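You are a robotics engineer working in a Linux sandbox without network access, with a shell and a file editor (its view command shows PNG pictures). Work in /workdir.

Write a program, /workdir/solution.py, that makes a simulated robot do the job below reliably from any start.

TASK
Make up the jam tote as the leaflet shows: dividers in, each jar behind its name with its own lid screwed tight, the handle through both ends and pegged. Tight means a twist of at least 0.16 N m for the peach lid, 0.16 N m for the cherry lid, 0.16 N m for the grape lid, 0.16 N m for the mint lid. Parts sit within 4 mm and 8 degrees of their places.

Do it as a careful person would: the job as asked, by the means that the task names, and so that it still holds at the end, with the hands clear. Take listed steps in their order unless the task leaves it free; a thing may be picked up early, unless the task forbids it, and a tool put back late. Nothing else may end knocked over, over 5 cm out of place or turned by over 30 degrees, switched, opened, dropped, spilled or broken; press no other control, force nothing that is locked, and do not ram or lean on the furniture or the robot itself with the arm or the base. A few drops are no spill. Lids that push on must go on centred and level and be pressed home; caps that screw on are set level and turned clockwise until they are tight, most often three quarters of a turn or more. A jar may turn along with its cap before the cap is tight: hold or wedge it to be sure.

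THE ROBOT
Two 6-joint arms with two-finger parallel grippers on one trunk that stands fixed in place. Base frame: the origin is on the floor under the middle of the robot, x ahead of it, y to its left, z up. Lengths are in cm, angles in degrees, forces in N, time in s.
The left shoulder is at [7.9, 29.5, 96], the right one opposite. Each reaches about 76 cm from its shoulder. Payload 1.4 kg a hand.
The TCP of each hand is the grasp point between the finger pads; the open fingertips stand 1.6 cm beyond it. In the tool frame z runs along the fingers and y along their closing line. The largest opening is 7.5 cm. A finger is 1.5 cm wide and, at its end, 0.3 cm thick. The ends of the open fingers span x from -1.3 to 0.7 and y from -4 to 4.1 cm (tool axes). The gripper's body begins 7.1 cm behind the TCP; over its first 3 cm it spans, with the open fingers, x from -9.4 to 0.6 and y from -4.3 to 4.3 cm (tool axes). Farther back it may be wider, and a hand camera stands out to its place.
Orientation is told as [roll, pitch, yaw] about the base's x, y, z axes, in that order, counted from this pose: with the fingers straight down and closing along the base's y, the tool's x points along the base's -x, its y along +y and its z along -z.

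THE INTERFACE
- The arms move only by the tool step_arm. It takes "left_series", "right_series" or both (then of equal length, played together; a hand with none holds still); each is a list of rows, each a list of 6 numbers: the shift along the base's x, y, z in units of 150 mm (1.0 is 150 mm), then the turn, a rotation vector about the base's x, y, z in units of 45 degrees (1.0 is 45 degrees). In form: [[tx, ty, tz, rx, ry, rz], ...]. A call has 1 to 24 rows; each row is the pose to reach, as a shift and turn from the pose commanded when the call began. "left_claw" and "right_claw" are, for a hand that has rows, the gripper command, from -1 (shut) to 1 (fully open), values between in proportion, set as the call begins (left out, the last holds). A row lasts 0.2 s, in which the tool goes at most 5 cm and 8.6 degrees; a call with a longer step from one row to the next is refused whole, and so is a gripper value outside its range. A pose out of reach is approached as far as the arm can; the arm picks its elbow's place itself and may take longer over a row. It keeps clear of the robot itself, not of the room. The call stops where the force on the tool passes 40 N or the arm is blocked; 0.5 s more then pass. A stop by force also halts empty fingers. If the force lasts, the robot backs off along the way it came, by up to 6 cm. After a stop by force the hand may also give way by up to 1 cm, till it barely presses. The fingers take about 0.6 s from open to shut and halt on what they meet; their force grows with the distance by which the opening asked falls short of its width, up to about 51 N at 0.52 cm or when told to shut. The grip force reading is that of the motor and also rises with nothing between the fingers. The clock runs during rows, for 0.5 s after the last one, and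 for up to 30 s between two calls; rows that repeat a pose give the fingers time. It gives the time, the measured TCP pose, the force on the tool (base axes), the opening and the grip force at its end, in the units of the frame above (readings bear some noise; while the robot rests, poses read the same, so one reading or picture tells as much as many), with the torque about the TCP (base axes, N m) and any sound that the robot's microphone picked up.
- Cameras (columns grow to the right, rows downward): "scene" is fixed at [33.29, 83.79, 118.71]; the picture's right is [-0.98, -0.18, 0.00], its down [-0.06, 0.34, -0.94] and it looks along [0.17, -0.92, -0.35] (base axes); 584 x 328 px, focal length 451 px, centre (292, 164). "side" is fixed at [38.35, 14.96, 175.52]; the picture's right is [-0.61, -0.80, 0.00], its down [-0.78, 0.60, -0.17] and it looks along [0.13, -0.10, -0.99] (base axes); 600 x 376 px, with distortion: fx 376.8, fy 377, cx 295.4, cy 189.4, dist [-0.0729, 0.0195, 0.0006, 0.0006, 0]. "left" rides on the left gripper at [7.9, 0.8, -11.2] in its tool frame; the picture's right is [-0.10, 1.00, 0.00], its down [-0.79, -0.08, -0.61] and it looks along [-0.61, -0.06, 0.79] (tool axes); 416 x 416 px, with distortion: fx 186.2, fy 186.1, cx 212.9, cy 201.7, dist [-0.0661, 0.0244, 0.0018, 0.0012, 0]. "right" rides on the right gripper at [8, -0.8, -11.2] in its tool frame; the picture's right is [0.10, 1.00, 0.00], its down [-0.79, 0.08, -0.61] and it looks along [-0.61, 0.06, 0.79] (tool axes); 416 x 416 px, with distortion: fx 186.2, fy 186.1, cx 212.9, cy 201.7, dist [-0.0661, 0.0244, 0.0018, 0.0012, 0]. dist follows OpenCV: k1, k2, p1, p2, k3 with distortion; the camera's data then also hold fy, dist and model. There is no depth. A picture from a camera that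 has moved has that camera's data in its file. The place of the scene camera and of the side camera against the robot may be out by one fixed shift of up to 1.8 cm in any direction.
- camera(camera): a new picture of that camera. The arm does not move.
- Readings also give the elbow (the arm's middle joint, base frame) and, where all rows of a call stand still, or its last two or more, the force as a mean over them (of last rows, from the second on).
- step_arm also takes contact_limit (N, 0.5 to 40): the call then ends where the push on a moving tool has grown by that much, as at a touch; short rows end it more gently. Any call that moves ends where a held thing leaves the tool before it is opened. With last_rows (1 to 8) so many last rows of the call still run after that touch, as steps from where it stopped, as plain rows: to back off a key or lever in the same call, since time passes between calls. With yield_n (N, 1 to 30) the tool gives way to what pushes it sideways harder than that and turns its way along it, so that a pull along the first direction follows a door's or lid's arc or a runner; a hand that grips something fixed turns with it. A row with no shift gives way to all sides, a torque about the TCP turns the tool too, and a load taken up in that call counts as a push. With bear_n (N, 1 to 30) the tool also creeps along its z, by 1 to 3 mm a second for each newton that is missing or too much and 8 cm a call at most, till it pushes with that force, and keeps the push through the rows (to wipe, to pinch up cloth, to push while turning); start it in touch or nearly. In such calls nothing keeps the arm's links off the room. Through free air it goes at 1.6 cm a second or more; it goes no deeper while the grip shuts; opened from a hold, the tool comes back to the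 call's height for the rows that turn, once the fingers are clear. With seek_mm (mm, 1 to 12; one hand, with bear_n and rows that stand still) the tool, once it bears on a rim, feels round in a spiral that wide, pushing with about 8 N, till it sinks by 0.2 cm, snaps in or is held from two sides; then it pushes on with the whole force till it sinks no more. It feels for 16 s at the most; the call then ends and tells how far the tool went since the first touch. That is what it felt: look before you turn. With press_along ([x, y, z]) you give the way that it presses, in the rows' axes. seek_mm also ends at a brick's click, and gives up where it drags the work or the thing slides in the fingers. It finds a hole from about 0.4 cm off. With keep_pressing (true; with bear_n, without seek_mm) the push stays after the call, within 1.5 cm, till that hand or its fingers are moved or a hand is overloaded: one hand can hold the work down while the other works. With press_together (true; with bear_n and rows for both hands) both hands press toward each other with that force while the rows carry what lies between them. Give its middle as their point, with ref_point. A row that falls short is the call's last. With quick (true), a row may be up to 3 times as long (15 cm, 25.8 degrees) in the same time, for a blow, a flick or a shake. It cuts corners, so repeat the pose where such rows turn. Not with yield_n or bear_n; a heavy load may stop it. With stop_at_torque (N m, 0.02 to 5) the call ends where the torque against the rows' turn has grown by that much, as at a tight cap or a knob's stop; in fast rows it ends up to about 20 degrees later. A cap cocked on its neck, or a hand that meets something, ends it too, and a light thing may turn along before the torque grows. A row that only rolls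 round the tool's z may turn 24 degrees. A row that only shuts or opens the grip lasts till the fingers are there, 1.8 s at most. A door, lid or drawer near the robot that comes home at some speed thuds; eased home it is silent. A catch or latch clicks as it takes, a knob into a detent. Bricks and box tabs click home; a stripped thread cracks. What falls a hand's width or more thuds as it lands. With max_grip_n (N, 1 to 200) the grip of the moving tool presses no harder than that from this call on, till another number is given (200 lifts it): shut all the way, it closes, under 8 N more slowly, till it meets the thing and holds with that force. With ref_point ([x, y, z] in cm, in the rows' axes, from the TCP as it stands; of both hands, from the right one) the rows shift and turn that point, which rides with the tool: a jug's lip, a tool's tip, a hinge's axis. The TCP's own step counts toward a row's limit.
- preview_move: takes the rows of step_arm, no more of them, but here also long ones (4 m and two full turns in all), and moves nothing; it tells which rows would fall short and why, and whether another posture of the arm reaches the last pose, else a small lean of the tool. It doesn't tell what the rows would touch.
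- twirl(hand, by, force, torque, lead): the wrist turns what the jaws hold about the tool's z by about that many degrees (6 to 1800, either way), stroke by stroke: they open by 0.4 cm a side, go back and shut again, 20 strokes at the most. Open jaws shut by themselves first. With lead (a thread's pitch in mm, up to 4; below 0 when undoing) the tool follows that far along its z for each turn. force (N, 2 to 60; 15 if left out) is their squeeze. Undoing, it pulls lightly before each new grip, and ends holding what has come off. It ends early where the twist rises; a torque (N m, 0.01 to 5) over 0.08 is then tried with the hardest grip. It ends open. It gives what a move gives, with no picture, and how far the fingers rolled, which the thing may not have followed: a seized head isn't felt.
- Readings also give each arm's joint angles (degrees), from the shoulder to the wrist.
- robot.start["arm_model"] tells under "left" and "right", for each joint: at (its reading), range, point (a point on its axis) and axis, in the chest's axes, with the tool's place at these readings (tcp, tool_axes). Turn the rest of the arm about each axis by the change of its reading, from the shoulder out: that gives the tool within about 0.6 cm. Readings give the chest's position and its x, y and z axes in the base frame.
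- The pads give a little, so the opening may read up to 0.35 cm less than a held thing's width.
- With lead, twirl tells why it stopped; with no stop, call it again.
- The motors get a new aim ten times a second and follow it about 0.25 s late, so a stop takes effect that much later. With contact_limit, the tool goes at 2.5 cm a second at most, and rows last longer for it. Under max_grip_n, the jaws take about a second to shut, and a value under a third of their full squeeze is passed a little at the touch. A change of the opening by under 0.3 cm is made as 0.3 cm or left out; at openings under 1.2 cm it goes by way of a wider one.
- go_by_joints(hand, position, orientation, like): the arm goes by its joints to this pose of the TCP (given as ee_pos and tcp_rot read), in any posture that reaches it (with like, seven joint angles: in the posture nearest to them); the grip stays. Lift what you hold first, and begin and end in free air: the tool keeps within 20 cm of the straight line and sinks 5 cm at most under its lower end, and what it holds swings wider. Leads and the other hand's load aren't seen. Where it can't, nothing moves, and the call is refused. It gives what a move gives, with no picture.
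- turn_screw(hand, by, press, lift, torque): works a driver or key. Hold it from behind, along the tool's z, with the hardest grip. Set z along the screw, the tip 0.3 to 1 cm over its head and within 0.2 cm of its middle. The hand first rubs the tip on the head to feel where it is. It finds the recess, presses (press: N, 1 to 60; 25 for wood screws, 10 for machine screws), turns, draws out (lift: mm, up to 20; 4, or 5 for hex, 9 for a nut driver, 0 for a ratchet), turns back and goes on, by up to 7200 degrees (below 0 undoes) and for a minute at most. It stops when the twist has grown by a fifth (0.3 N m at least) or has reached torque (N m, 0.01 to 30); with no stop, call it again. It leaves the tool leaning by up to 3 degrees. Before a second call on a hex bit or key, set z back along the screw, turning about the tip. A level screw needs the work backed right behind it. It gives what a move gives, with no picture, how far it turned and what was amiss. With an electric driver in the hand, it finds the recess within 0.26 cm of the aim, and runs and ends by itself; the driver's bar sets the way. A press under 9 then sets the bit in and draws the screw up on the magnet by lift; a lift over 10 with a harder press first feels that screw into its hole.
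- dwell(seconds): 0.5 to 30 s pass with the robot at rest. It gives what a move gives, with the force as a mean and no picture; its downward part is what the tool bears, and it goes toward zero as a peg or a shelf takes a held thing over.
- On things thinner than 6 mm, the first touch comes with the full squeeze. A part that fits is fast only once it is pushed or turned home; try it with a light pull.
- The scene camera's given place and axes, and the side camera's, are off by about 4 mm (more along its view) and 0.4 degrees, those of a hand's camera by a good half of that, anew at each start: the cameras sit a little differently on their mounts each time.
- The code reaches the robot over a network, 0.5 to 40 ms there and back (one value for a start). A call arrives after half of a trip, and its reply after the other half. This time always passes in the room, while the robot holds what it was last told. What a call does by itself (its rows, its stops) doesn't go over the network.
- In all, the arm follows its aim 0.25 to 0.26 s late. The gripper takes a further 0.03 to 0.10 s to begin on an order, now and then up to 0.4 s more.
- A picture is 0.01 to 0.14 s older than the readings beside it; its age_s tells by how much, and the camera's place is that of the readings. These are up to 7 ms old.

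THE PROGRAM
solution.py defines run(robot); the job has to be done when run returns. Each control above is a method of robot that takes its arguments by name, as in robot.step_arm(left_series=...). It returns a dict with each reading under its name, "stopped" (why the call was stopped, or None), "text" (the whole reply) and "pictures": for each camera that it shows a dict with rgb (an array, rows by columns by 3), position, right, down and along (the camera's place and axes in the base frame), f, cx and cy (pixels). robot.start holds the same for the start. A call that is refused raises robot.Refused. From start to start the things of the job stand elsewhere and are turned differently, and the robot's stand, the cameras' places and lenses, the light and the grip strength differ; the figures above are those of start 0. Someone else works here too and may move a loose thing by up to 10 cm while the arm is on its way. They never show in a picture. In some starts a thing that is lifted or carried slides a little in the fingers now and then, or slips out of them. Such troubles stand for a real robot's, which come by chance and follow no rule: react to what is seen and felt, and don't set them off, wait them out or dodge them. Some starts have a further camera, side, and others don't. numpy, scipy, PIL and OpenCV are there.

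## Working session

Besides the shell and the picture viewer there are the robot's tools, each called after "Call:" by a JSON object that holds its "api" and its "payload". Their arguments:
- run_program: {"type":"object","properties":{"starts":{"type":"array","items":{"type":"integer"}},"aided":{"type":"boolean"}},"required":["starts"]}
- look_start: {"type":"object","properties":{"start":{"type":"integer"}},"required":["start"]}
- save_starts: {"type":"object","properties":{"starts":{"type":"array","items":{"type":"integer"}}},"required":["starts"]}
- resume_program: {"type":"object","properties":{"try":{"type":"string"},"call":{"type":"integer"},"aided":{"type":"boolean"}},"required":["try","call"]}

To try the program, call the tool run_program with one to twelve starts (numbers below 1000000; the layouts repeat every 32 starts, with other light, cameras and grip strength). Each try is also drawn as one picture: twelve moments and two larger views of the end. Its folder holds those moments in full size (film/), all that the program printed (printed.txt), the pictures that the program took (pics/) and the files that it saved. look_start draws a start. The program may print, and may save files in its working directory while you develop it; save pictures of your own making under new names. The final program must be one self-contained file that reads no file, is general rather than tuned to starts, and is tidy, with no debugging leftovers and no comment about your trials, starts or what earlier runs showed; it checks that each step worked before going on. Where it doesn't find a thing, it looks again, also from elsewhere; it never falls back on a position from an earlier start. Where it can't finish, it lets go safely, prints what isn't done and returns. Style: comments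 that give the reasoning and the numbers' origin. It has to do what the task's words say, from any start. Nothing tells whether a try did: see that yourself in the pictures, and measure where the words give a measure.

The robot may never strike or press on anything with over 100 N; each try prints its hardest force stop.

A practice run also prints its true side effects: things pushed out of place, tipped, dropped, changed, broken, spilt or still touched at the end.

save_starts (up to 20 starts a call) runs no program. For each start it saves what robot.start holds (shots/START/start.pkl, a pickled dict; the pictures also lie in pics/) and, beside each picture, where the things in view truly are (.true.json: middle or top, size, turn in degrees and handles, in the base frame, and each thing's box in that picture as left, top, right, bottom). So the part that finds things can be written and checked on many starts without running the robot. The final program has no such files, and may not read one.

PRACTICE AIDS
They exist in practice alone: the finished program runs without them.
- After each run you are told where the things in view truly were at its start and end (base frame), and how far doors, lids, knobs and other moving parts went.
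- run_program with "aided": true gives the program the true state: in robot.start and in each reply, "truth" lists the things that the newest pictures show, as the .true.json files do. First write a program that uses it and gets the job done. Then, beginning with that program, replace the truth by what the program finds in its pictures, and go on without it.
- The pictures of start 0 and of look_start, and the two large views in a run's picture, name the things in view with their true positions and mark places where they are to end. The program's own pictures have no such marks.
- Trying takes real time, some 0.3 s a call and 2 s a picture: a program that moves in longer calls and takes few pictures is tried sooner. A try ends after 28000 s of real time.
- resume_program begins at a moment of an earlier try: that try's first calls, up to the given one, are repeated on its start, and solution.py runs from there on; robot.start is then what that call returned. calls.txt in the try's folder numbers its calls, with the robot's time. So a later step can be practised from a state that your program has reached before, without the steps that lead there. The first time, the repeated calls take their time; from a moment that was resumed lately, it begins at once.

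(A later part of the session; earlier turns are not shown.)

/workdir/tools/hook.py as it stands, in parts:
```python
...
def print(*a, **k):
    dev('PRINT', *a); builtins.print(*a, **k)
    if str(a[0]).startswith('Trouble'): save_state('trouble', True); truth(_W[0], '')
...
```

```bash
cd /workdir && cat src/85_handling.py
```

```text
# ---------------------------------------------------------------- gripping and setting in

GRIP_POINT = np.array([0.05, 0, 0.9])  # on the pads, near enough to the tips for low things
ROUND, TILTS = np.arange(-180, 180, 5.0), np.arange(15, 65, 5)
SHOULDER = np.arange(6) == 1
# For a small correction joints back off and come again. The three pitch joints do so together, as
# for a pull along the arm, which makes the errors of their aims cancel.
BACK_OFF = np.array([0.6, -1.1, 2.2, -1.1, 1.3, 1.5])
JOINT_SETS = np.array(list(itertools.product((False, True), repeat=4)))[:, [0, 1, 1, 1, 2, 3]]


def grips_at(point, yaws, tilts):
    """Tool poses in a thing's frame that pinch it at a point: one row per tilt, one column per yaw."""
    R = aimed(np.asarray(yaws, float)[None], np.asarray(tilts, float)[:, None])
    return poses(np.asarray(point) - R @ GRIP_POINT, R)


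def rate(world, arm, T, gap, skip, rise=3.0, strict=True):
    """The merit of tool poses: room for the fingers, open by a gap and 1 cm less, and for the hand,
    there and `rise` higher, and for the joints. Poses that will not do get -inf."""
    stack = T.reshape(-1, 4, 4)
    q, leeway = arm.solve(stack)
    above, leeway_above = arm.solve(pose((0, 0, rise)) @ stack)
    leeway = np.minimum(leeway, leeway_above)
    merit = (0.5 * np.log(np.clip(leeway, 1, 25) / 25) + 0.4 - 0.001 * np.abs(q[:, 4:]).sum(1)
             - 0.01 * np.maximum(np.abs(q[:, 4]) - 60, 0) + np.log(np.clip(q[:, 2], 20, 65) / 65)
             - 0.04 * np.maximum(45 - q[:, 2], 0))  # a stretched arm is soft and sticks
    merit[leeway < (5 if strict else 1)] = -np.inf
    fingers = hand_balls(gap)[:-len(BODY_BALLS)]
    if gap > 3.6:  # then a post may stand between them
        fingers = np.vstack([fingers, hand_balls(gap - 1)[:-len(BODY_BALLS):2]])
    for balls, least, enough, weight in ((BODY_BALLS, 0.3, 2.2, 0.8), (fingers, 0.03, 0.8, 0.7)):
        k = np.flatnonzero(merit > -np.inf)
        if len(k):
            room = np.minimum(*(clearance(world, arm, p[k], balls, skip, [], enough) for p in (q, above)))
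            gain = weight * np.log(np.maximum(room + 0.15, 0.01) / (enough + 0.15)) + 1
            merit[k] += np.where(room > (least if strict else -0.15), gain, -np.inf)
    return merit.reshape(T.shape[:-2])


def reachable(grips, T, opening):
    """Tool poses for grips on a thing at T, raised by up to 5 mm where the fingertips would meet the board."""
    tools, tips = T @ grips, hand_balls(opening)
    lowest = tools[..., 2, 3] + (tools[..., 2, :3] @ tips[tips[:, 2] > 0.5, :3].T).min(-1)
    tools[..., 2, 3] += np.clip(0.2 - lowest, 0, 0.5)
    return tools


def choose_grip(world, thing, T, grips, opening, there, strict=True):
    """The merit, arm and grip that do best both for a thing at T and where it is to go. `there` holds
    each arm's merit for the latter, one for each row of grips. The hand's camera should see the thing."""
    best, points, scene = (-np.inf, None, None), outline(thing.shape, T), world.shapes([thing])
    for arm, later in there.items():
        rows = np.flatnonzero(later > -np.inf)
        if not len(rows):
            continue
        tools = reachable(grips[rows], T, opening)
        here = rate(world, arm, tools, opening, [thing], strict=strict)
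        merit, tools = (here + later[rows, None] + np.minimum(here, later[rows, None])).ravel(), tools.reshape(-1, 4, 4)
        for _, R in filter(lambda failed: failed[0] is arm, thing.shunned):
            merit -= 1.5 * np.exp(4 * ((tools[:, :3, :3] * R).sum((1, 2)) - 3))  # fades within 30 degrees
        order = np.argsort(-merit)[:(merit > max(merit.max() - 2, best[0])).sum()]
        for i in order[::len(order) // 16 + 1]:
            value = merit[i] + np.log(min(in_view(arm, tools[i], points, scene, opening) + 0.08, 0.7) / 0.7)
            if value > best[0]:
                best = value, arm, inv(T) @ tools[i]
    return best


def settle(world, arm, goal, point, cm, degrees, tries=4, skip=()):
    """Brings a point of the tool to where the goal pose has it, within tolerances along and about
    the world's axes. Joints stick, so those that help back off and come again."""
    weights, shift = 1 / np.r_[cm, np.multiply(degrees, DEG)], pose(point)
    balls = own_balls(arm)
    for attempt in range(tries + 1):
        T = arm.T
        miss = weights * twist(T @ shift, goal @ shift)
        if norm(miss) < 1 + 0.15 * attempt or attempt == tries:
            return norm(miss) < 1.8
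        J = arm.jacobian(arm.q)
        J = weights[:, None] * np.vstack([J[:3] + np.cross(J[3:].T, T[:3, :3] @ point).T, J[3:]])
        # The pitch joints stay put only if they last moved together.
        sets = JOINT_SETS[1:] if abs(arm.way[1:4] @ np.sign(BACK_OFF[1:4])) == 3 else JOINT_SETS[JOINT_SETS[:, 1]]
        parts = J * sets[:, None]
        steps = (np.linalg.pinv(parts) @ miss) * sets
        left = ((miss - steps @ J.T) ** 2).sum(1) + 0.6 * (parts @ arm.noise(arm.q) * parts).sum((1, 2))
        joints, step = sets[left.argmin()], steps[left.argmin()]
        aim = arm.q + step
        # Each comes from the side that has room, by choice from the side that it came from before.
        ways = np.unique((2.0 * JOINT_SETS - 1) * joints, axis=0)
        backs = np.vstack([k * (ways * BACK_OFF - 0.3 * SHOULDER * joints) for k in (1, 0.5)])
        room = clearance(world, arm, np.vstack([aim, aim + backs]), balls, skip, reach=1.0)
        merit = (5 * np.minimum(room[1:] - min(room[0], 0.4), 0) + 0.3 * (np.arange(len(backs)) < len(ways))
                 - 0.02 * (np.sign(backs) * (arm.way + 2 * np.sign(step) * (np.abs(step) > 1))).sum(1))
        back = backs[merit.argmax()] * (merit.max() > -0.3)
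        arm.follow([aim + back], joints=joints, hold=2)
        arm.follow(aim + np.outer((0.45, 0.12, 0), arm.q - aim), joints=joints, hold=2)


def approach(world, arm, T, gap=None):
    """Goes to the open place before a tool pose, with the other arm out of the way."""
    if gap is not None and not np.isclose(arm.gap, gap, atol=0.3):
        withdraw(world, arm)
        arm.grip(gap)
    balls = own_balls(arm)
    before = standoff(world, arm, T, balls, others=[])
    ends = arm.solve(np.array([before, T]))[0]
    if (clearances(world, arm, ends, balls) < clearances(world, arm, ends, balls, others=[])).any():
        park(world, arm.other)
    try:
        travel(world, arm, before)
    except NoWay:
        park(world, arm.other)
        travel(world, arm, before)


def seen(thing, least=0.4):
    return thing.support[0] > least and thing.support[1] >= 12


def absent(thing):
    """Whether the last pictures had the thing's place in view and did not show it there."""
    return thing.support[0] < 0.3 and thing.support[1] >= 20


def confirm(world, arm, thing):
    """Looks whether a loose thing is still where it was. If it does not show, it is searched for, and
    the answer is False, since the hands may have gone elsewhere. A thing that has moved is a trouble."""
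    before = thing.T
    thing.disturb(1.0)
    thing.astray = not (world.look(arm, focus=[thing]) and seen(thing))
    showed = not thing.astray
    require(world, thing)
    moved = twist(before, thing.T)
    if norm(moved[:3]) > 1.0 or norm(moved[3:]) > 10 * DEG:
        raise Trouble(f"the {thing.name} was moved")
    return showed


def descend(arm, T):
    """Goes straight to a pose close to things, in steps of at most 3 cm, on which the soft arm presses
    with no more than some newtons. If the hand is held up, it steps back."""
    start = arm.T
    way = twist(start, T)
    for share in np.linspace(0, 1, int(norm(way[:3]) / 3) + 2)[1:]:
        before, aim = arm.T, twisted(start, share * way)
        arm.follow(arm.line(aim, 0.8), hold=2)
        if norm(twist(arm.T, aim)[:3]) > 0.9:
            arm.follow(arm.line(before, 0.8), free=False)
            raise Trouble(f"the {arm.side} hand met something")


def dip(arm, point, drop):
    """Lowers a point of the tool by the shoulder alone, since joints that start again stray sideways."""
    arm.follow([arm.q + SHOULDER * dip_shift(arm, point, drop)[1]], joints=SHOULDER, free=False, hold=2)


def dip_shift(arm, point, drop):
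    """How a point of the tool moves when the shoulder alone lowers it by `drop`, and by what angle."""
    J = arm.jacobian(arm.q)[:, 1]
    way = J[:3] + np.cross(J[3:], arm.T[:3, :3] @ point)
    return way * drop / -way[2], drop / -way[2]


def pick(world, arm, thing, grip, opening, width):
    """Takes a thing with a grip given in its frame, and lifts it clear."""
    approach(world, arm, thing.T @ grip, opening)
    if not confirm(world, arm, thing):
        approach(world, arm, thing.T @ grip, opening)
        world.look(arm, focus=[thing])
    thing.shunned.append((arm, (thing.T @ grip)[:3, :3]))
    descend(arm, shifted(thing.T @ grip, (0, 0, 0.15)))
    world.look(arm, focus=[thing])
    cm = 0.15 if thing.shape is PEG or thing.shape is BAR else 0.22
    if absent(thing) or not settle(world, arm, thing.T @ grip, GRIP_POINT, (cm, cm, 0.15), [2.5] * 3, 6):
        raise Trouble(f"the fingers do not get round the {thing.name}")
    if apply(thing.T, thing.solid.points)[:, 2].max() < 0.8:  # for a flat thing the tips rest on the board
        dip(arm, GRIP_POINT, 0.6)
    arm.grip(0, rows=7)
    if abs(arm.gap - (width - 0.08)) > min(0.42, 0.5 * width):
        arm.grip(opening)
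        raise Trouble(f"the fingers missed the {thing.name}")
    thing.shunned.pop()
    take_over(arm, thing, inv(grip))
    withdraw(world, arm)


def take(world, thing, grips, width, goal_merit):
    """Gets a thing into a hand, unless it is in one already, and gives that arm. goal_merit(arm) rates
    each row of grips for where the thing is to go. If no grip suits both places, it is moved first."""
    if thing.parent in world.arms:
        return thing.parent
    require(world, thing)
    opening = min(width + 1.8, WIDEST) if thing.shape is not BAR else BAR_OPENING
    there = {arm: goal_merit(arm) for arm in world.arms}
    anywhere = {arm: np.zeros(len(grips)) for arm in world.arms}
    for later, strict in ((there, True), (anywhere, True), (there, False), (anywhere, False)):
        _, arm, grip = choose_grip(world, thing, thing.T, grips, opening, later, strict)
        if arm is not None:
            break
    else:
        raise Trouble(f"the {thing.name} is out of reach")
    pick(world, arm, thing, grip, opening, width)
    if later is anywhere:
        put_down(world, arm, wish=lambda T: choose_grip(world, thing, T, grips, opening, there)[0])
        raise Trouble(f"the {thing.name} had to be moved first")
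    return arm


def take_over(arm, thing, planned):
    """The pads centre the thing between them; along them it stays where it was."""
    local = inv(arm.T) @ thing.T
    point = apply(inv(planned), GRIP_POINT)
    local[1, 3] -= apply(local, point)[1]
    arm.held, arm.pinch, thing.rest, thing.handled = thing, arm.gap, thing.T, True
    arm.lags.fade("payload", 0)
    arm.lags["payload"][:] = thing.weight
    thing.put(arm.T @ local, arm, [0.15] * 3, [2.5] * 3)


def let_go(arm, gap, parent):
    thing, T = arm.held, arm.held.T
    arm.grip(gap)
    arm.held = None
    thing.put(T, parent, [0.15] * 3, [2] * 3)


def free_spots(world, thing, R, x=(-13, 10), y=pm(23), z=0.0, count=1500):
    """Random poses, turned about the vertical from axes R, in which a thing rests at a height, clear of
    all else and away from the leaflet and the cloth."""
    spots = poses(np.c_[RNG.uniform(*x, count), RNG.uniform(*y, count), np.full(count, z)],
                  turns(2, RNG.uniform(0, 360, count))) @ resting(thing, R)
    points = thing.solid.points[::len(thing.solid.points) // 50 + 1]
    points = (points @ spots[:, :3, :3].transpose(0, 2, 1) + spots[:, None, :3, 3]).reshape(-1, 3) * (1, 1, 0) + (z + 0.7) * EZ
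    free = (points[:, 0] < 15.5) & (np.abs(points[:, 1]) < 26)
    for shape, T, room in [(BOARD, np.eye(4), 0.65)] + [(t.solid, t.T, 1.5) for t in world.known if t is not thing]:
        free &= shape.distance(apply(inv(T), points), np.full(len(points), 2)) > room
    return spots[free.reshape(count, -1).all(1)]


def put_down(world, arm, spots=None, wish=lambda T: 0):
    """Sets the held thing on the best of some spots, which wish(T) helps to rate. Without spots it goes
    on the board the way up it was."""
    thing, gap = arm.held, min(arm.gap + 1.2, WIDEST)
    if spots is None:
        R = thing.rest[:3, :3]
        spots = free_spots(world, thing, align(R[:, 2], EZ) @ R if R[2, 2] > 0.7 else R)
    merit = rate(world, arm, pose(0.2 * EZ) @ spots @ inv(thing.local), gap, [], strict=False)
    order = np.argsort(-merit)[:(merit > merit.max(initial=-np.inf) - 2.5).sum()]
    if not len(order):
        raise Trouble(f"no free spot for the {thing.name}")
    spot = spots[max(order[::len(order) // 40 + 1], key=lambda i: merit[i] + max(wish(spots[i]), -50))]
    approach(world, arm, spot @ inv(thing.local))
    thing.disturb()
    world.look(arm, focus=[thing])
    descend(arm, shifted(spot, 0.4 * EZ) @ inv(thing.local))
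    world.look(arm, focus=[thing])
    press_home(arm, spot)
    let_go(arm, gap, None)
    thing.put(thing.T, None, [0.3] * 3, [3] * 3)
    withdraw(world, arm)
    thing.put(spot)
    thing.astray = not (world.look(arm, focus=[thing]) and seen(thing))


def set_up(world, thing, grips, width, spots):
    """Moves a fallen thing to one of some spots, from which it can be taken as its job needs."""
    some = spots[::len(spots) // 100 + 1, None]
    arm = take(world, thing, grips, width,
               lambda arm: rate(world, arm, some @ grips[:, 0], width + 1.2, [thing]).max(0, initial=-np.inf))
    put_down(world, arm, spots)


def watch(world, arm, places, points):
    """Puts the other arm's camera where it sees the points while this arm's tool is at the first
    of some poses, and where it is clear of all of them. If there is no such place, that arm is parked."""
    scene = world.shapes([arm.held]) + ([(arm.held.shape, places[0] @ arm.held.local)] if arm.held else [])
    try:
        view = viewpoint(world, arm.other, points, arm.solve(np.array(places))[0], given=scene)
        if norm(twist(arm.other.T, view)) > 0.1:
            travel(world, arm.other, view)
    except NoWay:
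        park(world, arm.other)


def check_hold(world, arm, host, both=True):
    """Looks at the held thing and at where it goes, with both cameras or the arm's own."""
    thing, tote, before = arm.held, world.tote, world.tote.T
    thing.disturb(0.7)
    if not world.look(*[arm, arm.other][:1 + both], focus=[*dict.fromkeys([tote, host]), thing]):
        raise Trouble("the pictures do not fit")
    if tote.astray or tote.support[0] < 0.4 and tote.support[1] > 40 or norm(twist(before, tote.T)[:3]) > 1.5:
        raise Trouble("the tote was moved")
    if both and not seen(thing, 0.3):
        raise Trouble(f"the {thing.name} does not show in the hand")


def feel(arm, T, radius):
    """Lifts the held thing off a rim and skims it over the seat, in a spiral about tool pose T, so
    that it drops in where it fits. The two turns lie closer together than a seat's play of 2 mm."""
    u = np.r_[0, 0, np.sqrt(np.arange(17) / 16)]
    shifts = radius * np.r_[u, 0.5, 0][:, None] * turns(2, 720 * np.r_[u, 1, 1])[..., 0]
    shifts[:3, 2] = 0.6, 0.6, 0.3
    push = np.outer(np.r_[0, 0, np.linspace(0, 1.2, len(shifts) - 2)], (0, 0, -1, 0, 0, 0))
    arm.follow(arm.solve(poses(T[:3, 3] + shifts, T[:3, :3]))[0], push=push, free=False)


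def set_in(world, arm, goal, host, depth, cm, degrees, hover=0.4):
    """Lowers the held thing into a seat `depth` deep, at pose `goal` in the frame of `host`."""
    thing = arm.held
    tool = lambda up: shifted(host.T @ goal, (0, 0, up)) @ inv(thing.local)
    entered = lambda: apply(inv(host.T @ goal), thing.T[:3, 3])[2] < depth - 0.33
    for attempt in range(4):
        descend(arm, tool(depth + hover + 0.2))
        for _ in range(2):
            check_hold(world, arm, host)
            point, before = thing.local[:3, 3], arm.q
            aim = shifted(tool(depth), -dip_shift(arm, point, hover)[0] * (1, 1, 0) + hover * EZ)
            settle(world, arm, aim, point, cm, degrees, 3 + attempt)
            if np.abs(arm.q - before).max() < 3:
                break
        drop = min(twist(tool(depth), arm.T)[2] + 0.65, 1.6)
        dip(arm, point, drop)
        dev('dipped', twist(host.T @ goal, thing.T) * _TW, depth)
        for radius in (0.2, 0.3):
            if not entered():
                feel(arm, tool(depth - 0.35), radius)
                dev('felt', twist(host.T @ goal, thing.T) * _TW, depth)
        host.disturb(0.4)
        if entered():
            return
    raise Trouble(f"the {thing.name} does not go in")


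def press_home(arm, T, force=3.0):
    """Lowers the held thing the rest of the way to pose T. True if it gets there."""
    thing = arm.held
    for extra in (0, 0.2, 0.5):
        aim = shifted(T, -extra * EZ) @ inv(thing.local)
        arm.follow(arm.line(aim, 0.6), push=np.r_[0, 0, -force * (extra > 0), 0, 0, 0], free=False, hold=2)
        if twist(T, thing.T)[2] < 0.12:
            break
    return twist(T, thing.T)[2] < 0.3


def sits(world, arm, host, goal):
    """Looks whether the held thing is in its seat, so that it will not fall when it is let go."""
    check_hold(world, arm, host)
    miss = twist(host.T @ goal, arm.held.T)[:3]
    dev('sits', miss)
    return np.hypot(*miss[:2]) < 0.3 and miss[2] < 0.3


def best_turn(world, arm, goal, yaws, gap, rise):
    """The turn about its own z in which the held thing is best set down at a goal."""
    options = poses(np.zeros(3), turns(2, np.asarray(yaws, float)))
    merit = rate(world, arm, goal @ options @ inv(arm.held.local), gap, [], rise, False)
    if merit.max() == -np.inf:
        name = arm.held.name
        put_down(world, arm)
        raise Trouble(f"the {name} has to be taken another way")
    return options[merit.argmax()]


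def place(world, thing, grips, width, host, goal, yaws, depth, cm, degrees, home=None):
    """Takes a thing, sets it into its seat in a host at any of some turns, lets go and looks at it.
    `home` is a point in the tote's frame to steer to once it has entered. Gives the arm."""
    release, rise = width + 0.8, min(depth + 0.6, 3)
    arm = take(world, thing, grips, width,
               lambda arm: rate(world, arm, host.T @ goal @ grips, release, [thing], rise).max(1))
    goal = goal @ best_turn(world, arm, host.T @ goal, yaws, release, rise)
    over = shifted(host.T @ goal, (0, 0, depth + 0.6))
    tool = over @ inv(thing.local)
    approach(world, arm, tool)
    check_hold(world, arm, host, both=False)
    watch(world, arm, [tool, arm.T, shifted(tool, -depth * EZ)],
          np.vstack([outline(thing.shape, over), outline(host.shape, host.T, over[:3, 3], 4.5)]))
    for attempt in range(2):
        set_in(world, arm, goal, host, depth, cm, degrees)
        end = host.T @ goal
        if home is not None:
            end[:2, 3] = apply(world.tote.T, home)[:2]
        if press_home(arm, end) and (home is None or sits(world, arm, host, goal)):
            break
    else:
        raise Trouble(f"the {thing.name} does not go home")
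    let_go(arm, release, host)
    for moved in {host, world.tote}:
        moved.disturb(0.7)
    return arm
```

```bash
cd /workdir && cat src/70_world.py src/80_looking.py
```

```text
# ---------------------------------------------------------------- what lies where

BOARD_HEIGHT = 74.8  # of its top above the floor; the match with the pictures settles the rest
GRID = 0.3  # cm per cell of the maps in which things are searched for


class Thing:
    """A loose part. It rides on its parent: the tote, a jar, the bar, a hand, or nothing."""

    def __init__(self, name, shape, colour, yaws, weight, solid=None):
        self.name, self.shape, self.colour, self.yaws, self.solid = name, shape, colour, yaws, solid or shape
        self.weight = weight  # N, as the arms' sag shows it
        self.parent = self.local = self.rest = None  # rest: how it lay before it was taken
        self.support = 0.0, 0
        self.last = None  # where it was when it got lost
        self.astray = False  # it did not show where it should
        self.missed = False  # a search for it was in vain
        self.handled = False  # only then may it be in the tote, or have fallen over
        self.shunned = []  # (arm, tool axes) of grips that have failed on it
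        self.turned = self.tightened = 0.0  # of a lid: the degrees made down its thread, and beyond
        self.tight = False

    @property
    def T(self):
        return self.parent.T @ self.local if self.parent else self.local

    def put(self, T, parent=None, cm=(0.3, 0.3, 0.02), degrees=(0.2, 0.2, 3)):
        """Sets its pose, and how unsure that is along and about its own axes, the third taken upright."""
        self.parent, self.local = parent, inv(parent.T) @ T if parent else T
        spread = both(align(EZ, T[2, :3])) * np.r_[cm, np.multiply(degrees, DEG)]
        spread[5] *= 1 if len(self.yaws) > 1 else 0.01  # a round thing's turn does not show
        self.cov = self.play = spread @ spread.T + 1e-12 * np.eye(6)
        self.astray = self.missed = False

    def lose(self):
        self.last, self.parent, self.local = self.T, None, None

    def disturb(self, share=1.0):
        self.cov = self.cov + share ** 2 * self.play

    def rides_on(self, what):
        return self.parent is what or isinstance(self.parent, Thing) and self.parent.rides_on(what)

    def seen_from(self, host):
        """Its pose in the frame of something that it rides on, or is."""
        return np.eye(4) if self is host else self.parent.seen_from(host) @ self.local

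    def doubt(self, wide):
        return Free(self.T[:3, 3], both(self.T) @ np.linalg.cholesky(self.cov + wide ** 2 * self.play))


def resting(thing, R):
    """The pose of a thing with axes R that rests on the board, its middle over the origin."""
    x, y, _ = R @ thing.solid.middle
    return pose((-x, -y, -(np.vstack(thing.solid.corners) @ R[2]).min()), R)


def colour_map(views, colours, z, xs, ys, scene=()):
    """A map of how much the plane at height z looks like any of some colours, averaged over the views.
    Cells that no view shows, being out of frame or behind the scene, read as undecided, and so do
    those whose colour is that of the known thing beyond them."""
    points = np.stack(np.broadcast_arrays(xs[None], ys[:, None], z), -1).reshape(-1, 3)
    total, weight = np.full(len(points), 0.03), np.full(len(points), 0.15)
    for picture, camera, hands in views:
        local = apply(inv(camera), points)
        pixels = picture.project(local)
        seen = picture.inside(pixels)
        tint = chroma(picture.colours(pixels.reshape(len(ys), -1, 2))).reshape(-1, 2)[seen]
        far, material = cast(list(scene) + hands, camera, unit(local[seen]))[:2]
        like = np.max([likeness(tint, CHROMA[MATERIAL[colour]]) for colour in colours], 0)
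        counts = (far > np.linalg.norm(local[seen], axis=1) - 0.2) * (1 - like * (material != UNKNOWN) * likeness(tint, CHROMA[material]))
        total[seen] += counts * like * counts
        weight[seen] += counts
    return (total / weight).reshape(len(ys), -1).astype(np.float32)


def best_places(image, xs, ys, shape, attitude, yaws, count):
    """The (merit, pose) at which a shape's outline, seen from above, is best filled in a colour map."""
    step, found = xs[1] - xs[0], []
    n = int((shape.radius * 2 + 1.5) / step)
    for yaw in yaws:
        T = flat(0, 0, yaw) @ attitude
        corners = apply(T, np.vstack(shape.corners))[:, :2]
        outline = cv2.convexHull(np.rint(8 * (corners / step + n)).astype(np.int32))
        inner = cv2.fillConvexPoly(np.zeros((2 * n + 1,) * 2, np.float32), outline, 1, shift=3)
        ring = cv2.dilate(inner, np.ones((9, 9))) - cv2.dilate(inner, np.ones((3, 3)))
        merit = cv2.filter2D(image, -1, inner / inner.sum() - 0.9 * ring / ring.sum(), borderType=cv2.BORDER_REPLICATE)
        peaks = np.argwhere(merit == cv2.dilate(merit, np.ones((7, 7))))
        for i, j in peaks[np.argsort(-merit[tuple(peaks.T)])[:count]]:
            found.append((float(merit[i, j]), shifted(T, (xs[j], ys[i], 0))))
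    best = []
    for merit, T in sorted(found, key=lambda f: -f[0]):
        if all(norm(apply(T, shape.middle) - apply(U, shape.middle)) > 1.5 for _, U in best):
            best.append((merit, T))
    return best[:count]


def find_board(pictures):
    """The board's pose in the base frame, to a centimetre or two, from its blue."""
    views = [(p, p.told, []) for p in pictures]
    xs, ys = np.arange(25, 100, 0.8), np.arange(-60, 60, 0.8)
    image = colour_map(views, ["board"], BOARD_HEIGHT, xs, ys)
    return best_places(image, xs, ys, BOARD, pose((0, 0, BOARD_HEIGHT)), np.arange(-30, 31, 2), 1)[0][1]


def hand_shapes(gap):
    return [(FINGERS[k], pose((0, k * gap / 2, 0))) for k in (-1, 1)] + [(PALM, np.eye(4))]


class World:
    def __init__(self, robot):
        self.robot = robot
        self.arms = self.left, self.right = Arm(robot, "left"), Arm(robot, "right")
        self.left.other, self.right.other = self.right, self.left
        self.tote = Thing("tote", TOTE, "wood", np.arange(-60, 61, 6), 2.0)
        self.bar = Thing("handle", BAR, "walnut", np.arange(-90, 90, 3), 0.35)
        self.dividers = [Thing("divider", DIVIDER, "walnut", np.arange(-90, 90, 15), 0.07) for _ in SLOT_Y]
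        self.pegs = [Thing("peg", PEG, "peg", [0], 0.02) for _ in range(2)]
        self.jars = {f: Thing(f + " jar", JARS[f], f + " jam", [0], 1.05, GLASS) for f in FLAVOURS}
        self.lids = {f: Thing(f + " lid", LIDS[f], f, [0], 0.13) for f in FLAVOURS}
        self.things = [self.tote, self.bar, *self.jars.values(), *self.lids.values(), *self.dividers, *self.pegs]
        self.views = []  # recent pictures, with their cameras' true poses and the hands in them

    @property
    def known(self):
        return [t for t in self.things if t.local is not None]

    def with_riders(self, thing):
        return [t for t in self.things if t is thing or t.rides_on(thing)]

    def shapes(self, skip=()):
        return [(BOARD, np.eye(4))] + [(t.shape, t.T) for t in self.known if t not in skip]

    def hands(self):
        return [(shape, arm.T @ T) for arm in self.arms for shape, T in hand_shapes(arm.gap)]

    def compare(self, arms, pictures, known, focus, wide):
        """Matches pictures with the model, the loose things in `focus` being `wide` times less sure."""
        doubts = {arm: arm.doubt() for arm in self.arms}
        doubts.update({t: t.doubt(wide * (t in focus and not isinstance(t.parent, Thing))) for t in known})
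        chain = lambda owner: (chain(getattr(owner, "parent", None)) + [doubts[owner]]) if owner else []
        capped = [lid.parent for lid in self.lids.values()]  # a lid shows far better than its jar
        things = [Placed(t.shape, t.T, chain(t), t, t not in capped) for t in known]
        hands = [Placed(shape, a.T @ T, chain(a), measure=False) for a in self.arms for shape, T in hand_shapes(a.gap)]
        match = Match([(Placed(picture, arm.T @ arm.mount, chain(arm)), [Placed(BOARD, np.eye(4)), *things, *hands])
                       for arm, picture in zip(arms, pictures)])
        for arm in arms:
            match.search([doubts[arm]], 2.5 if wide > 3 else 1.0)
        for thing in focus:
            match.search([doubts[thing]])
        return match.refine(), doubts, sorted(things, key=lambda placed: len(placed.chain))

    def best_match(self, arms, pictures, known, focus):
        """Compares ever more widely till all fits. None if the pictures do not fit at all."""
        best, best_merit, focus = None, -np.inf, [t for t in focus if t in known]
        for wide in (0, 2, 5):
            trial = self.compare(arms, pictures, known, focus, wide)
            fits = [trial[0].support(view=k) for k in range(len(arms))]
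            shares = [share for share, count in fits + [trial[0].support(t) for t in focus] if count >= 12]
            if all(share > 0.4 and count > 40 for share, count in fits):
                if sum(shares) > best_merit + 0.1:  # a wider search has to fit clearly better
                    best, best_merit = trial, sum(shares)
                if min(shares) > 0.47:
                    break
        return best

    def look(self, *arms, focus=()):
        """Takes a picture with each arm's camera and brings hands and things into line with it.
        Things in `focus` are searched for nearby. False if nothing fits."""
        pictures, tote = [arm.picture() for arm in arms], self.tote
        for thing in self.known:
            thing.disturb(0.15)
        best = self.best_match(arms, pictures, self.known, focus)
        share, count = best[0].support(tote) if best else (0, np.inf)
        if tote.local is not None and share < 0.3 and count > 60:  # a tote that has moved would spoil the fit
            moved = self.with_riders(tote)
            best = self.best_match(arms, pictures, [t for t in self.known if t not in moved], focus)
            for thing in moved if best else ():
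                thing.support, tote.astray = (0.0, 0), True
        if best is None:
            return False
        self.match, doubts, things = best
        for arm in self.arms:
            arm.learn(doubts[arm])
        for placed in things:
            thing, T = placed.name, placed.T
            thing.local = inv(thing.parent.T) @ T if thing.parent else T
            thing.cov = both(T).T @ doubts[thing].cov @ both(T)
            thing.support = self.match.support(thing)
            if thing.support[1] >= 25:
                thing.astray = thing.support[0] < 0.2
        self.views = self.views[-5:] + [(picture, arm.T @ arm.mount, self.hands()) for arm, picture in zip(arms, pictures)]
        return True

    def align_camera(self, arm, pictures):
        """Corrects a camera's place on its hand from where the open fingers show."""
        free = Free(arm.mount[:3, 3], np.diag([0.2] * 3 + [0.2 * DEG] * 3))
        hand = [Placed(shape, T, measure=shape is not PALM) for shape, T in hand_shapes(arm.gap)]
        match = Match([(Placed(picture, arm.mount, [free]), hand) for picture in pictures])
        match.search()
        if match.refine().support()[0] > 0.3:
            arm.mount = free.motion() @ arm.mount

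    # -- finding things

    def attitudes(self, thing):
        """The ways in which a thing may rest on the board."""
        falls = thing in self.pegs or thing.handled and thing in [*self.dividers, *self.jars.values()]
        return [resting(thing, R) for R in [np.eye(3), turn(EX, 90)][:1 + falls]]

    def seats(self, thing):
        """The places that are made for a thing, on the board and in the tote, as (host, position)."""
        tote, flavour = self.tote, thing.name.split()[0]
        if thing in self.pegs:
            seats = [(None, (-10.5, y, 0.2)) for y in (-3.8, -8.2)] + [(self.bar, (0, y, PEG_Z)) for y in pm(PEG_Y)]
        elif thing in self.dividers:
            seats = [(None, (-10.5, y, 0)) for y in (7.5, 2.5)] + [(tote, (0, y, FLOOR_Z)) for y in SLOT_Y]
        elif thing is self.bar:
            seats = [(None, (11.5, -4, 1.8)), (tote, (0, 0, HOLE_Z - 0.1))]
        elif thing in self.jars.values():
            seats = [(tote, (0, CELL_Y[flavour], FLOOR_Z))]
        else:
            seats = [] if thing is tote else [(self.jars[flavour], (0, 0, z)) for z in (LID_REST, LID_SEAT)]
        return [(host, p) for host, p in seats if host is None or thing.handled and host.local is not None]

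    def fit(self, thing, T, views, cm, degrees):
        """Matches a thing near a pose. Gives the share of its edges found, their number, and the pose."""
        upright = T[2, 2] > 0.7
        lean = 5 if thing in self.pegs and upright else 0.3
        yaw = 0.01 if upright and len(thing.yaws) == 1 else degrees
        free = Free(apply(T, thing.shape.middle), np.diag([cm, cm, 0.03, lean * DEG, lean * DEG, yaw * DEG]))
        group = self.with_riders(thing)
        placed = [Placed(t.shape, T @ t.seen_from(thing), [free], t, t is thing or t.shape in LIDS.values()) for t in group]
        rest = self.shapes(group)
        match = Match([(Placed(picture, camera), placed + [Placed(*s, measure=False) for s in rest + hands])
                       for picture, camera, hands in views])
        match.search()
        return (*match.refine().support(), free.motion() @ T)

    def find(self, thing, views):
        """Searches the views for a thing and takes the best place if its edges are there."""
        xs, ys = np.arange(-24, 22, GRID), np.arange(-36, 36, GRID)
        others = self.with_riders(thing)
        guesses = [(host.T @ pose(p) if host else pose(p), 0.3, 3, host) for host, p in self.seats(thing)]
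        for attitude in self.attitudes(thing):
            z = min(apply(attitude, thing.shape.middle + EZ * (thing in self.pegs))[2], 2.6)
            image = colour_map(views, {t.colour for t in others}, z, xs, ys, self.shapes(others))
            yaws = thing.yaws if attitude[2, 2] > 0.7 or len(thing.yaws) > 1 else np.arange(0, 360, 20)
            guesses += [(T, 0.6, (yaws[-1] - yaws[0]) / len(yaws), None)
                        for merit, T in best_places(image, xs, ys, thing.shape, attitude, yaws, 4) if merit > 0.12]
        best, best_merit = None, 0.43  # true places score 0.55 to 0.85, false ones up to 0.35
        inside = np.array([c.mean(0) for c in thing.solid.corners])
        for T, cm, degrees, host in guesses:
            if (np.abs(T[:2, 3]) > BOARD.high[0, :2]).any():
                T = shifted(T, BOARD.low[0, 2] * EZ)  # on the table beside the board
            share, count, T = self.fit(thing, T, views, cm, degrees)
            points = apply(T, inside)
            taken = any((t.solid.distance(apply(inv(t.T), points), np.ones(len(points))) < 0.1).any()
                        for t in self.known if t not in others and t is not host)
            merit = share * count / (count + 8)
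            if merit > best_merit and not taken:
                best, best_merit = (T, host), merit
            if best_merit > 0.65:
                break
        if best is not None:
            thing.put(*best)
        return best is not None


# ---------------------------------------------------------------- where to look from


def park(world, arm):
    T = arm.base @ pose((34, arm.sign * 32, 101), aimed(-arm.sign * 10, 15))
    if norm(twist(arm.T, T)[:3]) > 3:
        travel(world, arm, T)


def in_view(arm, T, points, scene, gap):
    """The share of some points that the arm's camera sees with the tool at T."""
    camera = T @ arm.mount
    local = apply(inv(camera), points)
    far = cast(scene + [(shape, T @ U) for shape, U in hand_shapes(gap)], camera, unit(local))[0]
    return (arm.lens.inside(arm.lens.project(local), 15) & (far > np.linalg.norm(local, axis=1) - 0.3)).mean()


def viewpoint(world, arm, points, postures=None, distance=18, given=None):
    """A tool pose from which the arm's camera sees most of some points from close by. With the
    `postures` of the other arm, it keeps clear of them and looks across that arm's line of sight."""
    n, target = 8000, points.mean(0)
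    R = aimed(RNG.uniform(-140, 140, n), RNG.uniform(-15, 50, n), RNG.uniform(-25, 25, n))
    # The fingers fill the picture's lower half, so the target goes into the upper one.
    rays = unit(np.c_[RNG.uniform(-0.55, 0.55, n), RNG.uniform(-0.7, -0.25, n), np.ones(n)])
    ranges = distance * RNG.uniform(0.85, 1.9, n)
    T = poses(target - np.einsum("nij,nj->ni", R, apply(arm.mount, rays * ranges[:, None])), R)
    T, ranges = np.concatenate([arm.T[None], T]), np.r_[0, ranges]
    eyes = (T @ arm.mount)[:, :3, 3]
    ranges[0] = norm(eyes[0] - target)
    q, leeway = arm.solve(T)
    merit = (-ranges / distance - 0.002 * np.abs(q - arm.q).max(1) + 0.01 * np.minimum(leeway, 15)
             - 0.01 * np.maximum(np.abs(q[:, 4]) - 60, 0))
    merit[0] += 0.2  # staying saves a move
    scene = list(given or world.shapes())
    if postures is not None:
        tool = arm.other.pose(postures[0])
        across = np.cross(unit(target - eyes), unit(target - (tool @ arm.other.mount)[:3, 3]))
        merit += 1.5 * np.minimum(np.linalg.norm(across, axis=1), 0.85)
    else:
        tool = arm.other.T
    scene += [(shape, tool @ T) for shape, T in hand_shapes(arm.other.gap)]
    order = np.flatnonzero(leeway > 5)
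    # A first sieve with a few balls leaves out what is plainly too near the other arm.
    centres, sizes = arm_balls(arm.other, arm.other.q if postures is None else postures, BODY_BALLS)
    for ball in BODY_BALLS[[0, 3, 12, 15, -1]]:
        gaps = cdist(T[order] @ np.r_[ball[:3], 1] @ np.eye(4, 3), centres.reshape(-1, 3)) - np.tile(sizes, len(centres))
        order = order[gaps.min(1) > ball[3] + 3]
    order = order[np.argsort(-merit[order])]
    best, best_merit, tried = None, -np.inf, 0
    for part in np.array_split(order, len(order) // 40 + 1):
        for i in part[clearance(world, arm, q[part], own_balls(arm, coarse=True), others=postures) > ROOM + 0.5]:
            value = merit[i] + 1.5 * np.log(in_view(arm, T[i], points, scene, arm.gap) + 0.02)
            if value > best_merit:
                best, best_merit = T[i], value
            tried += 1
        if tried > 50:
            break
    if best is None and distance < 26:
        return viewpoint(world, arm, points, postures, 1.25 * distance, given)
    if best is None:
        raise NoWay(f"no place for the {arm.side} camera")
    return best


def outline(shape, T, around=None, radius=np.inf):
    """Some dozens of points on a shape's edges, in the world, near a point if one is given."""
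    points = apply(T, shape.points)
    if around is not None:
        points = points[np.linalg.norm(points - around, axis=1) < radius]
    return points[::len(points) // 40 + 1]


def inspect(world, arm, points, focus=(), distance=18):
    """Takes an arm's camera to some points and looks at them."""
    T = viewpoint(world, arm, points, distance=distance)
    if norm(twist(arm.T, T)) > 0.1:
        travel(world, arm, T)
    return world.look(arm, focus=focus)


def search_for(world, things, views=()):
    """Finds things in the given views, or else in new ones: where they were, then all over the board.
    True if all are found."""
    missing = [t for t in things if not (views and world.find(t, views))]
    was = [(t.last if t.local is None else t.T)[:2, 3] for t in missing if t.local is not None or t.last is not None]
    fresh = []
    for x, y in was + [(-8, -6), (-6, 14), (-6, -18), (8, -12), (8, 14), (0, 0), (-14, 24), (-14, -24)]:
        if not missing:
            break
        arm = min(world.arms, key=lambda a: (a.held is not None, -a.sign * y))
        patch = np.array([(x + dx, y + dy, 1.5) for dx in (-6, 0, 6) for dy in (-7, 0, 7)])
        with contextlib.suppress(NoWay):
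            if abs(arm.other.T[1, 3] - y) < 25 and not arm.other.held:
                park(world, arm.other)
            if inspect(world, arm, patch, distance=22):
                fresh.append(world.views[-1])
                missing = [t for t in missing if not world.find(t, fresh[-3:])]
    for thing in missing:
        thing.missed = True
    return not missing


def require(world, thing):
    """Makes sure that a thing's place is known."""
    if (thing.local is None or thing.astray) and not search_for(world, [thing]):
        raise Trouble(f"cannot find the {thing.name}")


def survey(world):
    """Looks over the table from high up with both hands, and finds the board and all the parts."""
    robot, pictures = world.robot, {arm: [] for arm in world.arms}
    for arm in world.arms:
        swing(arm, [arm.solve(pose((40, arm.sign * 14, 101), aimed(-arm.sign * 8, 12)))[0]])
        pictures[arm].append(arm.picture())
    fixed = [Picture(data) for name, data in robot.start["pictures"].items() if name not in ("left", "right")]
    base = inv(find_board(fixed + [taken[0] for taken in pictures.values()]))
    for arm in world.arms:
        arm.base = base
        world.align_camera(arm, pictures[arm] + [arm.lens])
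    for x, y, z, course, tilt in ((None,) * 5, (-11, 19, 21, 25, 22), (-15, 10, 27, 0, 5)):
        for arm in world.arms:
            if x is not None:
                swing(arm, [arm.solve(pose((x, arm.sign * y, z), aimed(-arm.sign * course, tilt)))[0]])
            world.look(arm)
        if len(world.views) >= 4:
            break
    if not world.views:
        raise Trouble("cannot find the board")
    search_for(world, world.things, list(world.views))
```

```bash
cd /workdir && cat src/30_things.py && ls shots/0 shots/0/pics && python3 -c "
import json
d=json.load(open('shots/0/pics/000_side.true.json'))
print(json.dumps(d)[:1500])
"
```

```text
# ---------------------------------------------------------------- the kit
# Sizes were measured in close-up pictures. Each part's origin is the middle of its underside
# (the bar's is its centre); the tote's long side is its y, and its names face -x.

FLAVOURS = ("peach", "cherry", "grape", "mint")  # along the name plates, from +y to -y
CELL_Y = dict(zip(FLAVOURS, (7.95, 2.65, -2.65, -7.95)))
SLOT_Y = (5.3, -5.3)
FLOOR_Z, WALL_Z, POST_Z = 0.6, 3.8, 12.6
POST_IN, POST_OUT = 10.4, 11.2
HOLE_Z = 10.7  # middle of the posts' holes, which are 0.1 wider than the bar on each side
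BAR_HALF = np.array([0.7, 13.7, 0.6])
PEG_Y = 11.95  # the bar's peg holes
JAR_R, JAR_H, LID_R, LID_H = 2.2, 5.2, 2.3, 1.2
HEAD_R, SHAFT_R, SHAFT_H, PEG_H = 0.65, 0.25, 1.8, 3.3
LID_REST, LID_SEAT = 4.6, 4.3  # a lid's underside above the jar's foot: set on, and screwed home
PEG_Z = BAR_HALF[2] - SHAFT_H  # a peg's tip below the bar's axis, when its head rests on the bar
DIVIDER_HALF, DIVIDER_T, DIVIDER_H = 2.8, 0.4, 3.2
STAND_H = 0.97  # of the dividers' stands


def tote_shape():
    s = Shape().box(pm(2.45), pm(POST_IN), (0, FLOOR_Z), "wood")
    s.box(pm(2.45), pm(0.2), (FLOOR_Z, WALL_Z), "wood")
    for k in (-1, 1):
        end = (k * POST_IN, k * POST_OUT)
        s.plate([(-3.25, 0), (3.25, 0), (3.25, WALL_Z), (1.8, 5), (-1.8, 5), (-3.25, WALL_Z)], end, "wood")
        for z in ((5, HOLE_Z - 0.7), (HOLE_Z + 0.7, POST_Z)):
            s.box(pm(1.8), end, z, "wood")
        for x in ((-1.8, -0.8), (0.8, 1.8)):
            s.box(x, end, (HOLE_Z - 0.7, HOLE_Z + 0.7), "wood")
        s.box((k * 2.88, k * 3.25), pm(POST_IN), (0, WALL_Z), "wood")
        for y in ((-POST_IN, -5.6), pm(5.0), (5.6, POST_IN)):  # the slots lie between these
            s.box((k * 2.45, k * 2.88), y, (FLOOR_Z, WALL_Z), "wood")
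    for flavour, y in zip(FLAVOURS, (7.8, 2.6, -2.6, -7.8)):
        s.box((-3.26, -3.25), (y - 2.35, y + 2.35), (0.87, 3.06), flavour)
    return s.done()


def board_shape():
    """The board, origin on its top, with the peg block, the divider stands and the bar's rests."""
    s = Shape().box(pm(16.93), pm(26.43), (-0.8, 0), "board")
    s.box((-11.7, -9.3), (-9.6, -2.4), (0, 2.0), "wood")
    for y, k in itertools.product((2.5, 7.5), (-1, 1)):
        s.box((-12.5, -8.5), (y + k * 0.42, y + k * 0.8), (0, STAND_H), "board")
    for y in (-12.5, 4.5):
        s.box((9.8, 13.2), (y - 0.5, y + 0.5), (0, 1.2), "board")
    return s.done()


def bar_shape():
    ring = lambda w, y, h: [(-w, y, -h), (w, y, -h), (w, y, h), (-w, y, h)]
    w, tip, h = BAR_HALF
    s = Shape().loft(ring(w, 0.55 - tip, h), ring(w, tip - 0.55, h), "walnut")
    for k in (-1, 1):
        s.loft(ring(w, k * (tip - 0.55), h), ring(w - 0.2, k * tip, h - 0.2), "walnut")
        for z in (-h, h):
            s.lathe([(0.34, z - 0.003), (0.34, z + 0.003)], "unknown", False, (0, k * PEG_Y))
            s.circle(0.34, z, (0, k * PEG_Y))
    return s.done()


def jar_shape(flavour):
    """What shows of a jar: the glass is too faint, so the jam inside and the label's borders."""
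    s = Shape().lathe([(1.86, 0.4), (1.99, 0.8), (1.99, 3.35), (1.65, 4.42)], flavour + " jam")
    s.lathe([(JAR_R, 1.45), (JAR_R, 2.75)], "unknown", False)
    s.circle(JAR_R, 1.45)
    s.circle(JAR_R, 2.75)
    return s.done()


TOTE, BOARD, BAR = tote_shape(), board_shape(), bar_shape()
DIVIDER = Shape().box(pm(DIVIDER_HALF), pm(DIVIDER_T / 2), (0, DIVIDER_H), "walnut").done()
PEG = Shape().lathe([(SHAFT_R, 0), (SHAFT_R, SHAFT_H)], "peg").lathe([(0.645, SHAFT_H), (0.645, 3.23)], "peg").done()
JARS = {f: jar_shape(f) for f in FLAVOURS}
GLASS = Shape().lathe([(JAR_R, 0), (JAR_R, 3.65), (1.95, 4.2), (1.95, JAR_H)], "unknown").done()
LIDS = {f: Shape().lathe([(2.26, 0), (2.26, LID_H)], f).done() for f in FLAVOURS}

# ---------------------------------------------------------------- the gripper
# A finger's sections, measured with the other hand's camera: tool z, back edge x, and the inner
# and outer face's y beyond the pad. Its front edge, toward the camera, is straight.

FINGER_FRONT = 0.63
FINGER_SECTIONS = np.array([(1.45, -0.48, 0.0, 0.31), (0.2, -1.62, 0.0, 0.53), (-1.2, -2.87, 0.08, 0.76),
                            (-2.8, -4.29, 0.17, 1.41), (-4.3, -6.01, 0.26, 2.03), (-5.5, -8.67, 0.33, 2.51)])
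WIDEST = 7.5


def finger_shape(k):
    s = Shape()
    rings = [[(back, k * inner, z), (FINGER_FRONT, k * inner, z), (FINGER_FRONT, k * outer, z), (back, k * outer, z)]
             for z, back, inner, outer in FINGER_SECTIONS]
    for a, b in zip(rings, rings[1:]):
        s.loft(a, b, "grey")
    return s.done()


def finger_balls():
    """Balls (x, y, z, radius) that fill the finger on the +y side; points mark its edges."""
    balls = []
    for z in (1.55, 1.2, 0.8, 0.4, 0.0, -0.5, -1.1, -1.8, -2.6, -3.5, -4.5, -5.5, -6.4):
        back, inner, outer = (np.interp(-z, -FINGER_SECTIONS[:, 0], c) for c in FINGER_SECTIONS.T[1:])
        r = (outer - inner) / 2 * (z < 1.5)
        n = int((FINGER_FRONT - back - 2 * r) / (0.3 + r)) + 2
        balls += [(x, (inner + outer) / 2, z, r) for x in np.linspace(back + r, FINGER_FRONT - r, n)]
        balls += [(x, outer, z, 0) for x in (back, FINGER_FRONT)]
    return np.array(balls)


FINGERS = {k: finger_shape(k) for k in (-1, 1)}
PALM = Shape().box((-9.4, 0.8), pm(6.5), (-9, -5.52), "grey").box((-7.4, -1.4), pm(3), (-20, -9), "grey").done()
FINGER_BALLS = finger_balls()
# The body (as the robot's description gives it), its motor, and the camera on its stalk.
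BODY_BALLS = np.array([(x, y, -8.4, 1.9) for x in np.linspace(-8, -0.8, 4) for y in np.linspace(-3.1, 3.1, 4)]
                      + [(-4.4, 0, z, 3.3) for z in (-11, -14, -17)]
                      + [(x, 0, -11 - 0.2 * x, 1.0) for x in (0, 2, 4, 6)] + [(9.6, 0, -12.7, 2.4)])


def hand_balls(gap):
    finger = FINGER_BALLS + (0, gap / 2, 0, 0)
    return np.vstack([finger, finger * (1, -1, 1, 1), BODY_BALLS])
shots/0:
pics
start.pkl

shots/0/pics:
000_left.json
000_left.png
000_left.true.json
000_right.json
000_right.png
000_right.true.json
000_scene.json
000_scene.png
000_scene.true.json
000_side.json
000_side.png
000_side.true.json
{"time_s": 0.0, "things": [{"name": "divider", "centre": [45.5, 13.5, 76.4], "size": [0.4, 5.6, 3.2], "yaw": -90.0, "tilt": 0, "foot_top_z": [74.8, 78.0], "box": [276, 217, 290, 236]}, {"name": "divider", "centre": [45.5, 8.5, 76.4], "size": [0.4, 5.6, 3.2], "yaw": -90.0, "tilt": 0, "foot_top_z": [74.8, 78.0], "box": [292, 206, 306, 224]}, {"name": "peach jam jar", "centre": [61.0, 28.5, 77.4], "size": [4.4, 4.4, 5.2], "yaw": -90.0, "tilt": 0, "foot_top_z": [74.8, 80.0], "box": [190, 205, 211, 223]}, {"name": "cherry jam jar", "centre": [45.0, 28.5, 77.4], "size": [4.4, 4.4, 5.2], "yaw": -90.0, "tilt": 0, "foot_top_z": [74.8, 80.0], "box": [227, 255, 243, 273]}, {"name": "grape jam jar", "centre": [53.0, 23.0, 77.4], "size": [4.4, 4.4, 5.2], "yaw": -90.0, "tilt": 0, "foot_top_z": [74.8, 80.0], "box": [226, 216, 245, 233]}, {"name": "mint jam jar", "centre": [67.5, 22.5, 77.4], "size": [4.4, 4.4, 5.2], "yaw": -90.0, "tilt": 0, "foot_top_z": [74.8, 80.0], "box": [196, 171, 215, 190]}, {"name": "handle bar", "centre": [67.5, 2.0, 76.6], "size": [27.4, 1.4, 1.2], "yaw": -90.0, "tilt": 0, "foot_top_z": [76.0, 77.2], "box": [226, 105, 309, 167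]}, {"name": "handle peg", "centre": [45.5, 2.2, 76.6], "size": [1.3, 1.3, 3.3], "yaw": -90.0, "tilt": 0, "foot_top_z": [75.0, 78.3], "box": [315, 197, 320, 202]}, {"name": "handle peg", "centre": [45.5, -2.2, 76.6], "size": [1.3, 1.3, 3.3], "yaw": -90.0, "tilt": 0, "foot_top_z": [75.0, 78.3], "box": [328, 187, 334, 193]}, {"name": "peach lid"
```

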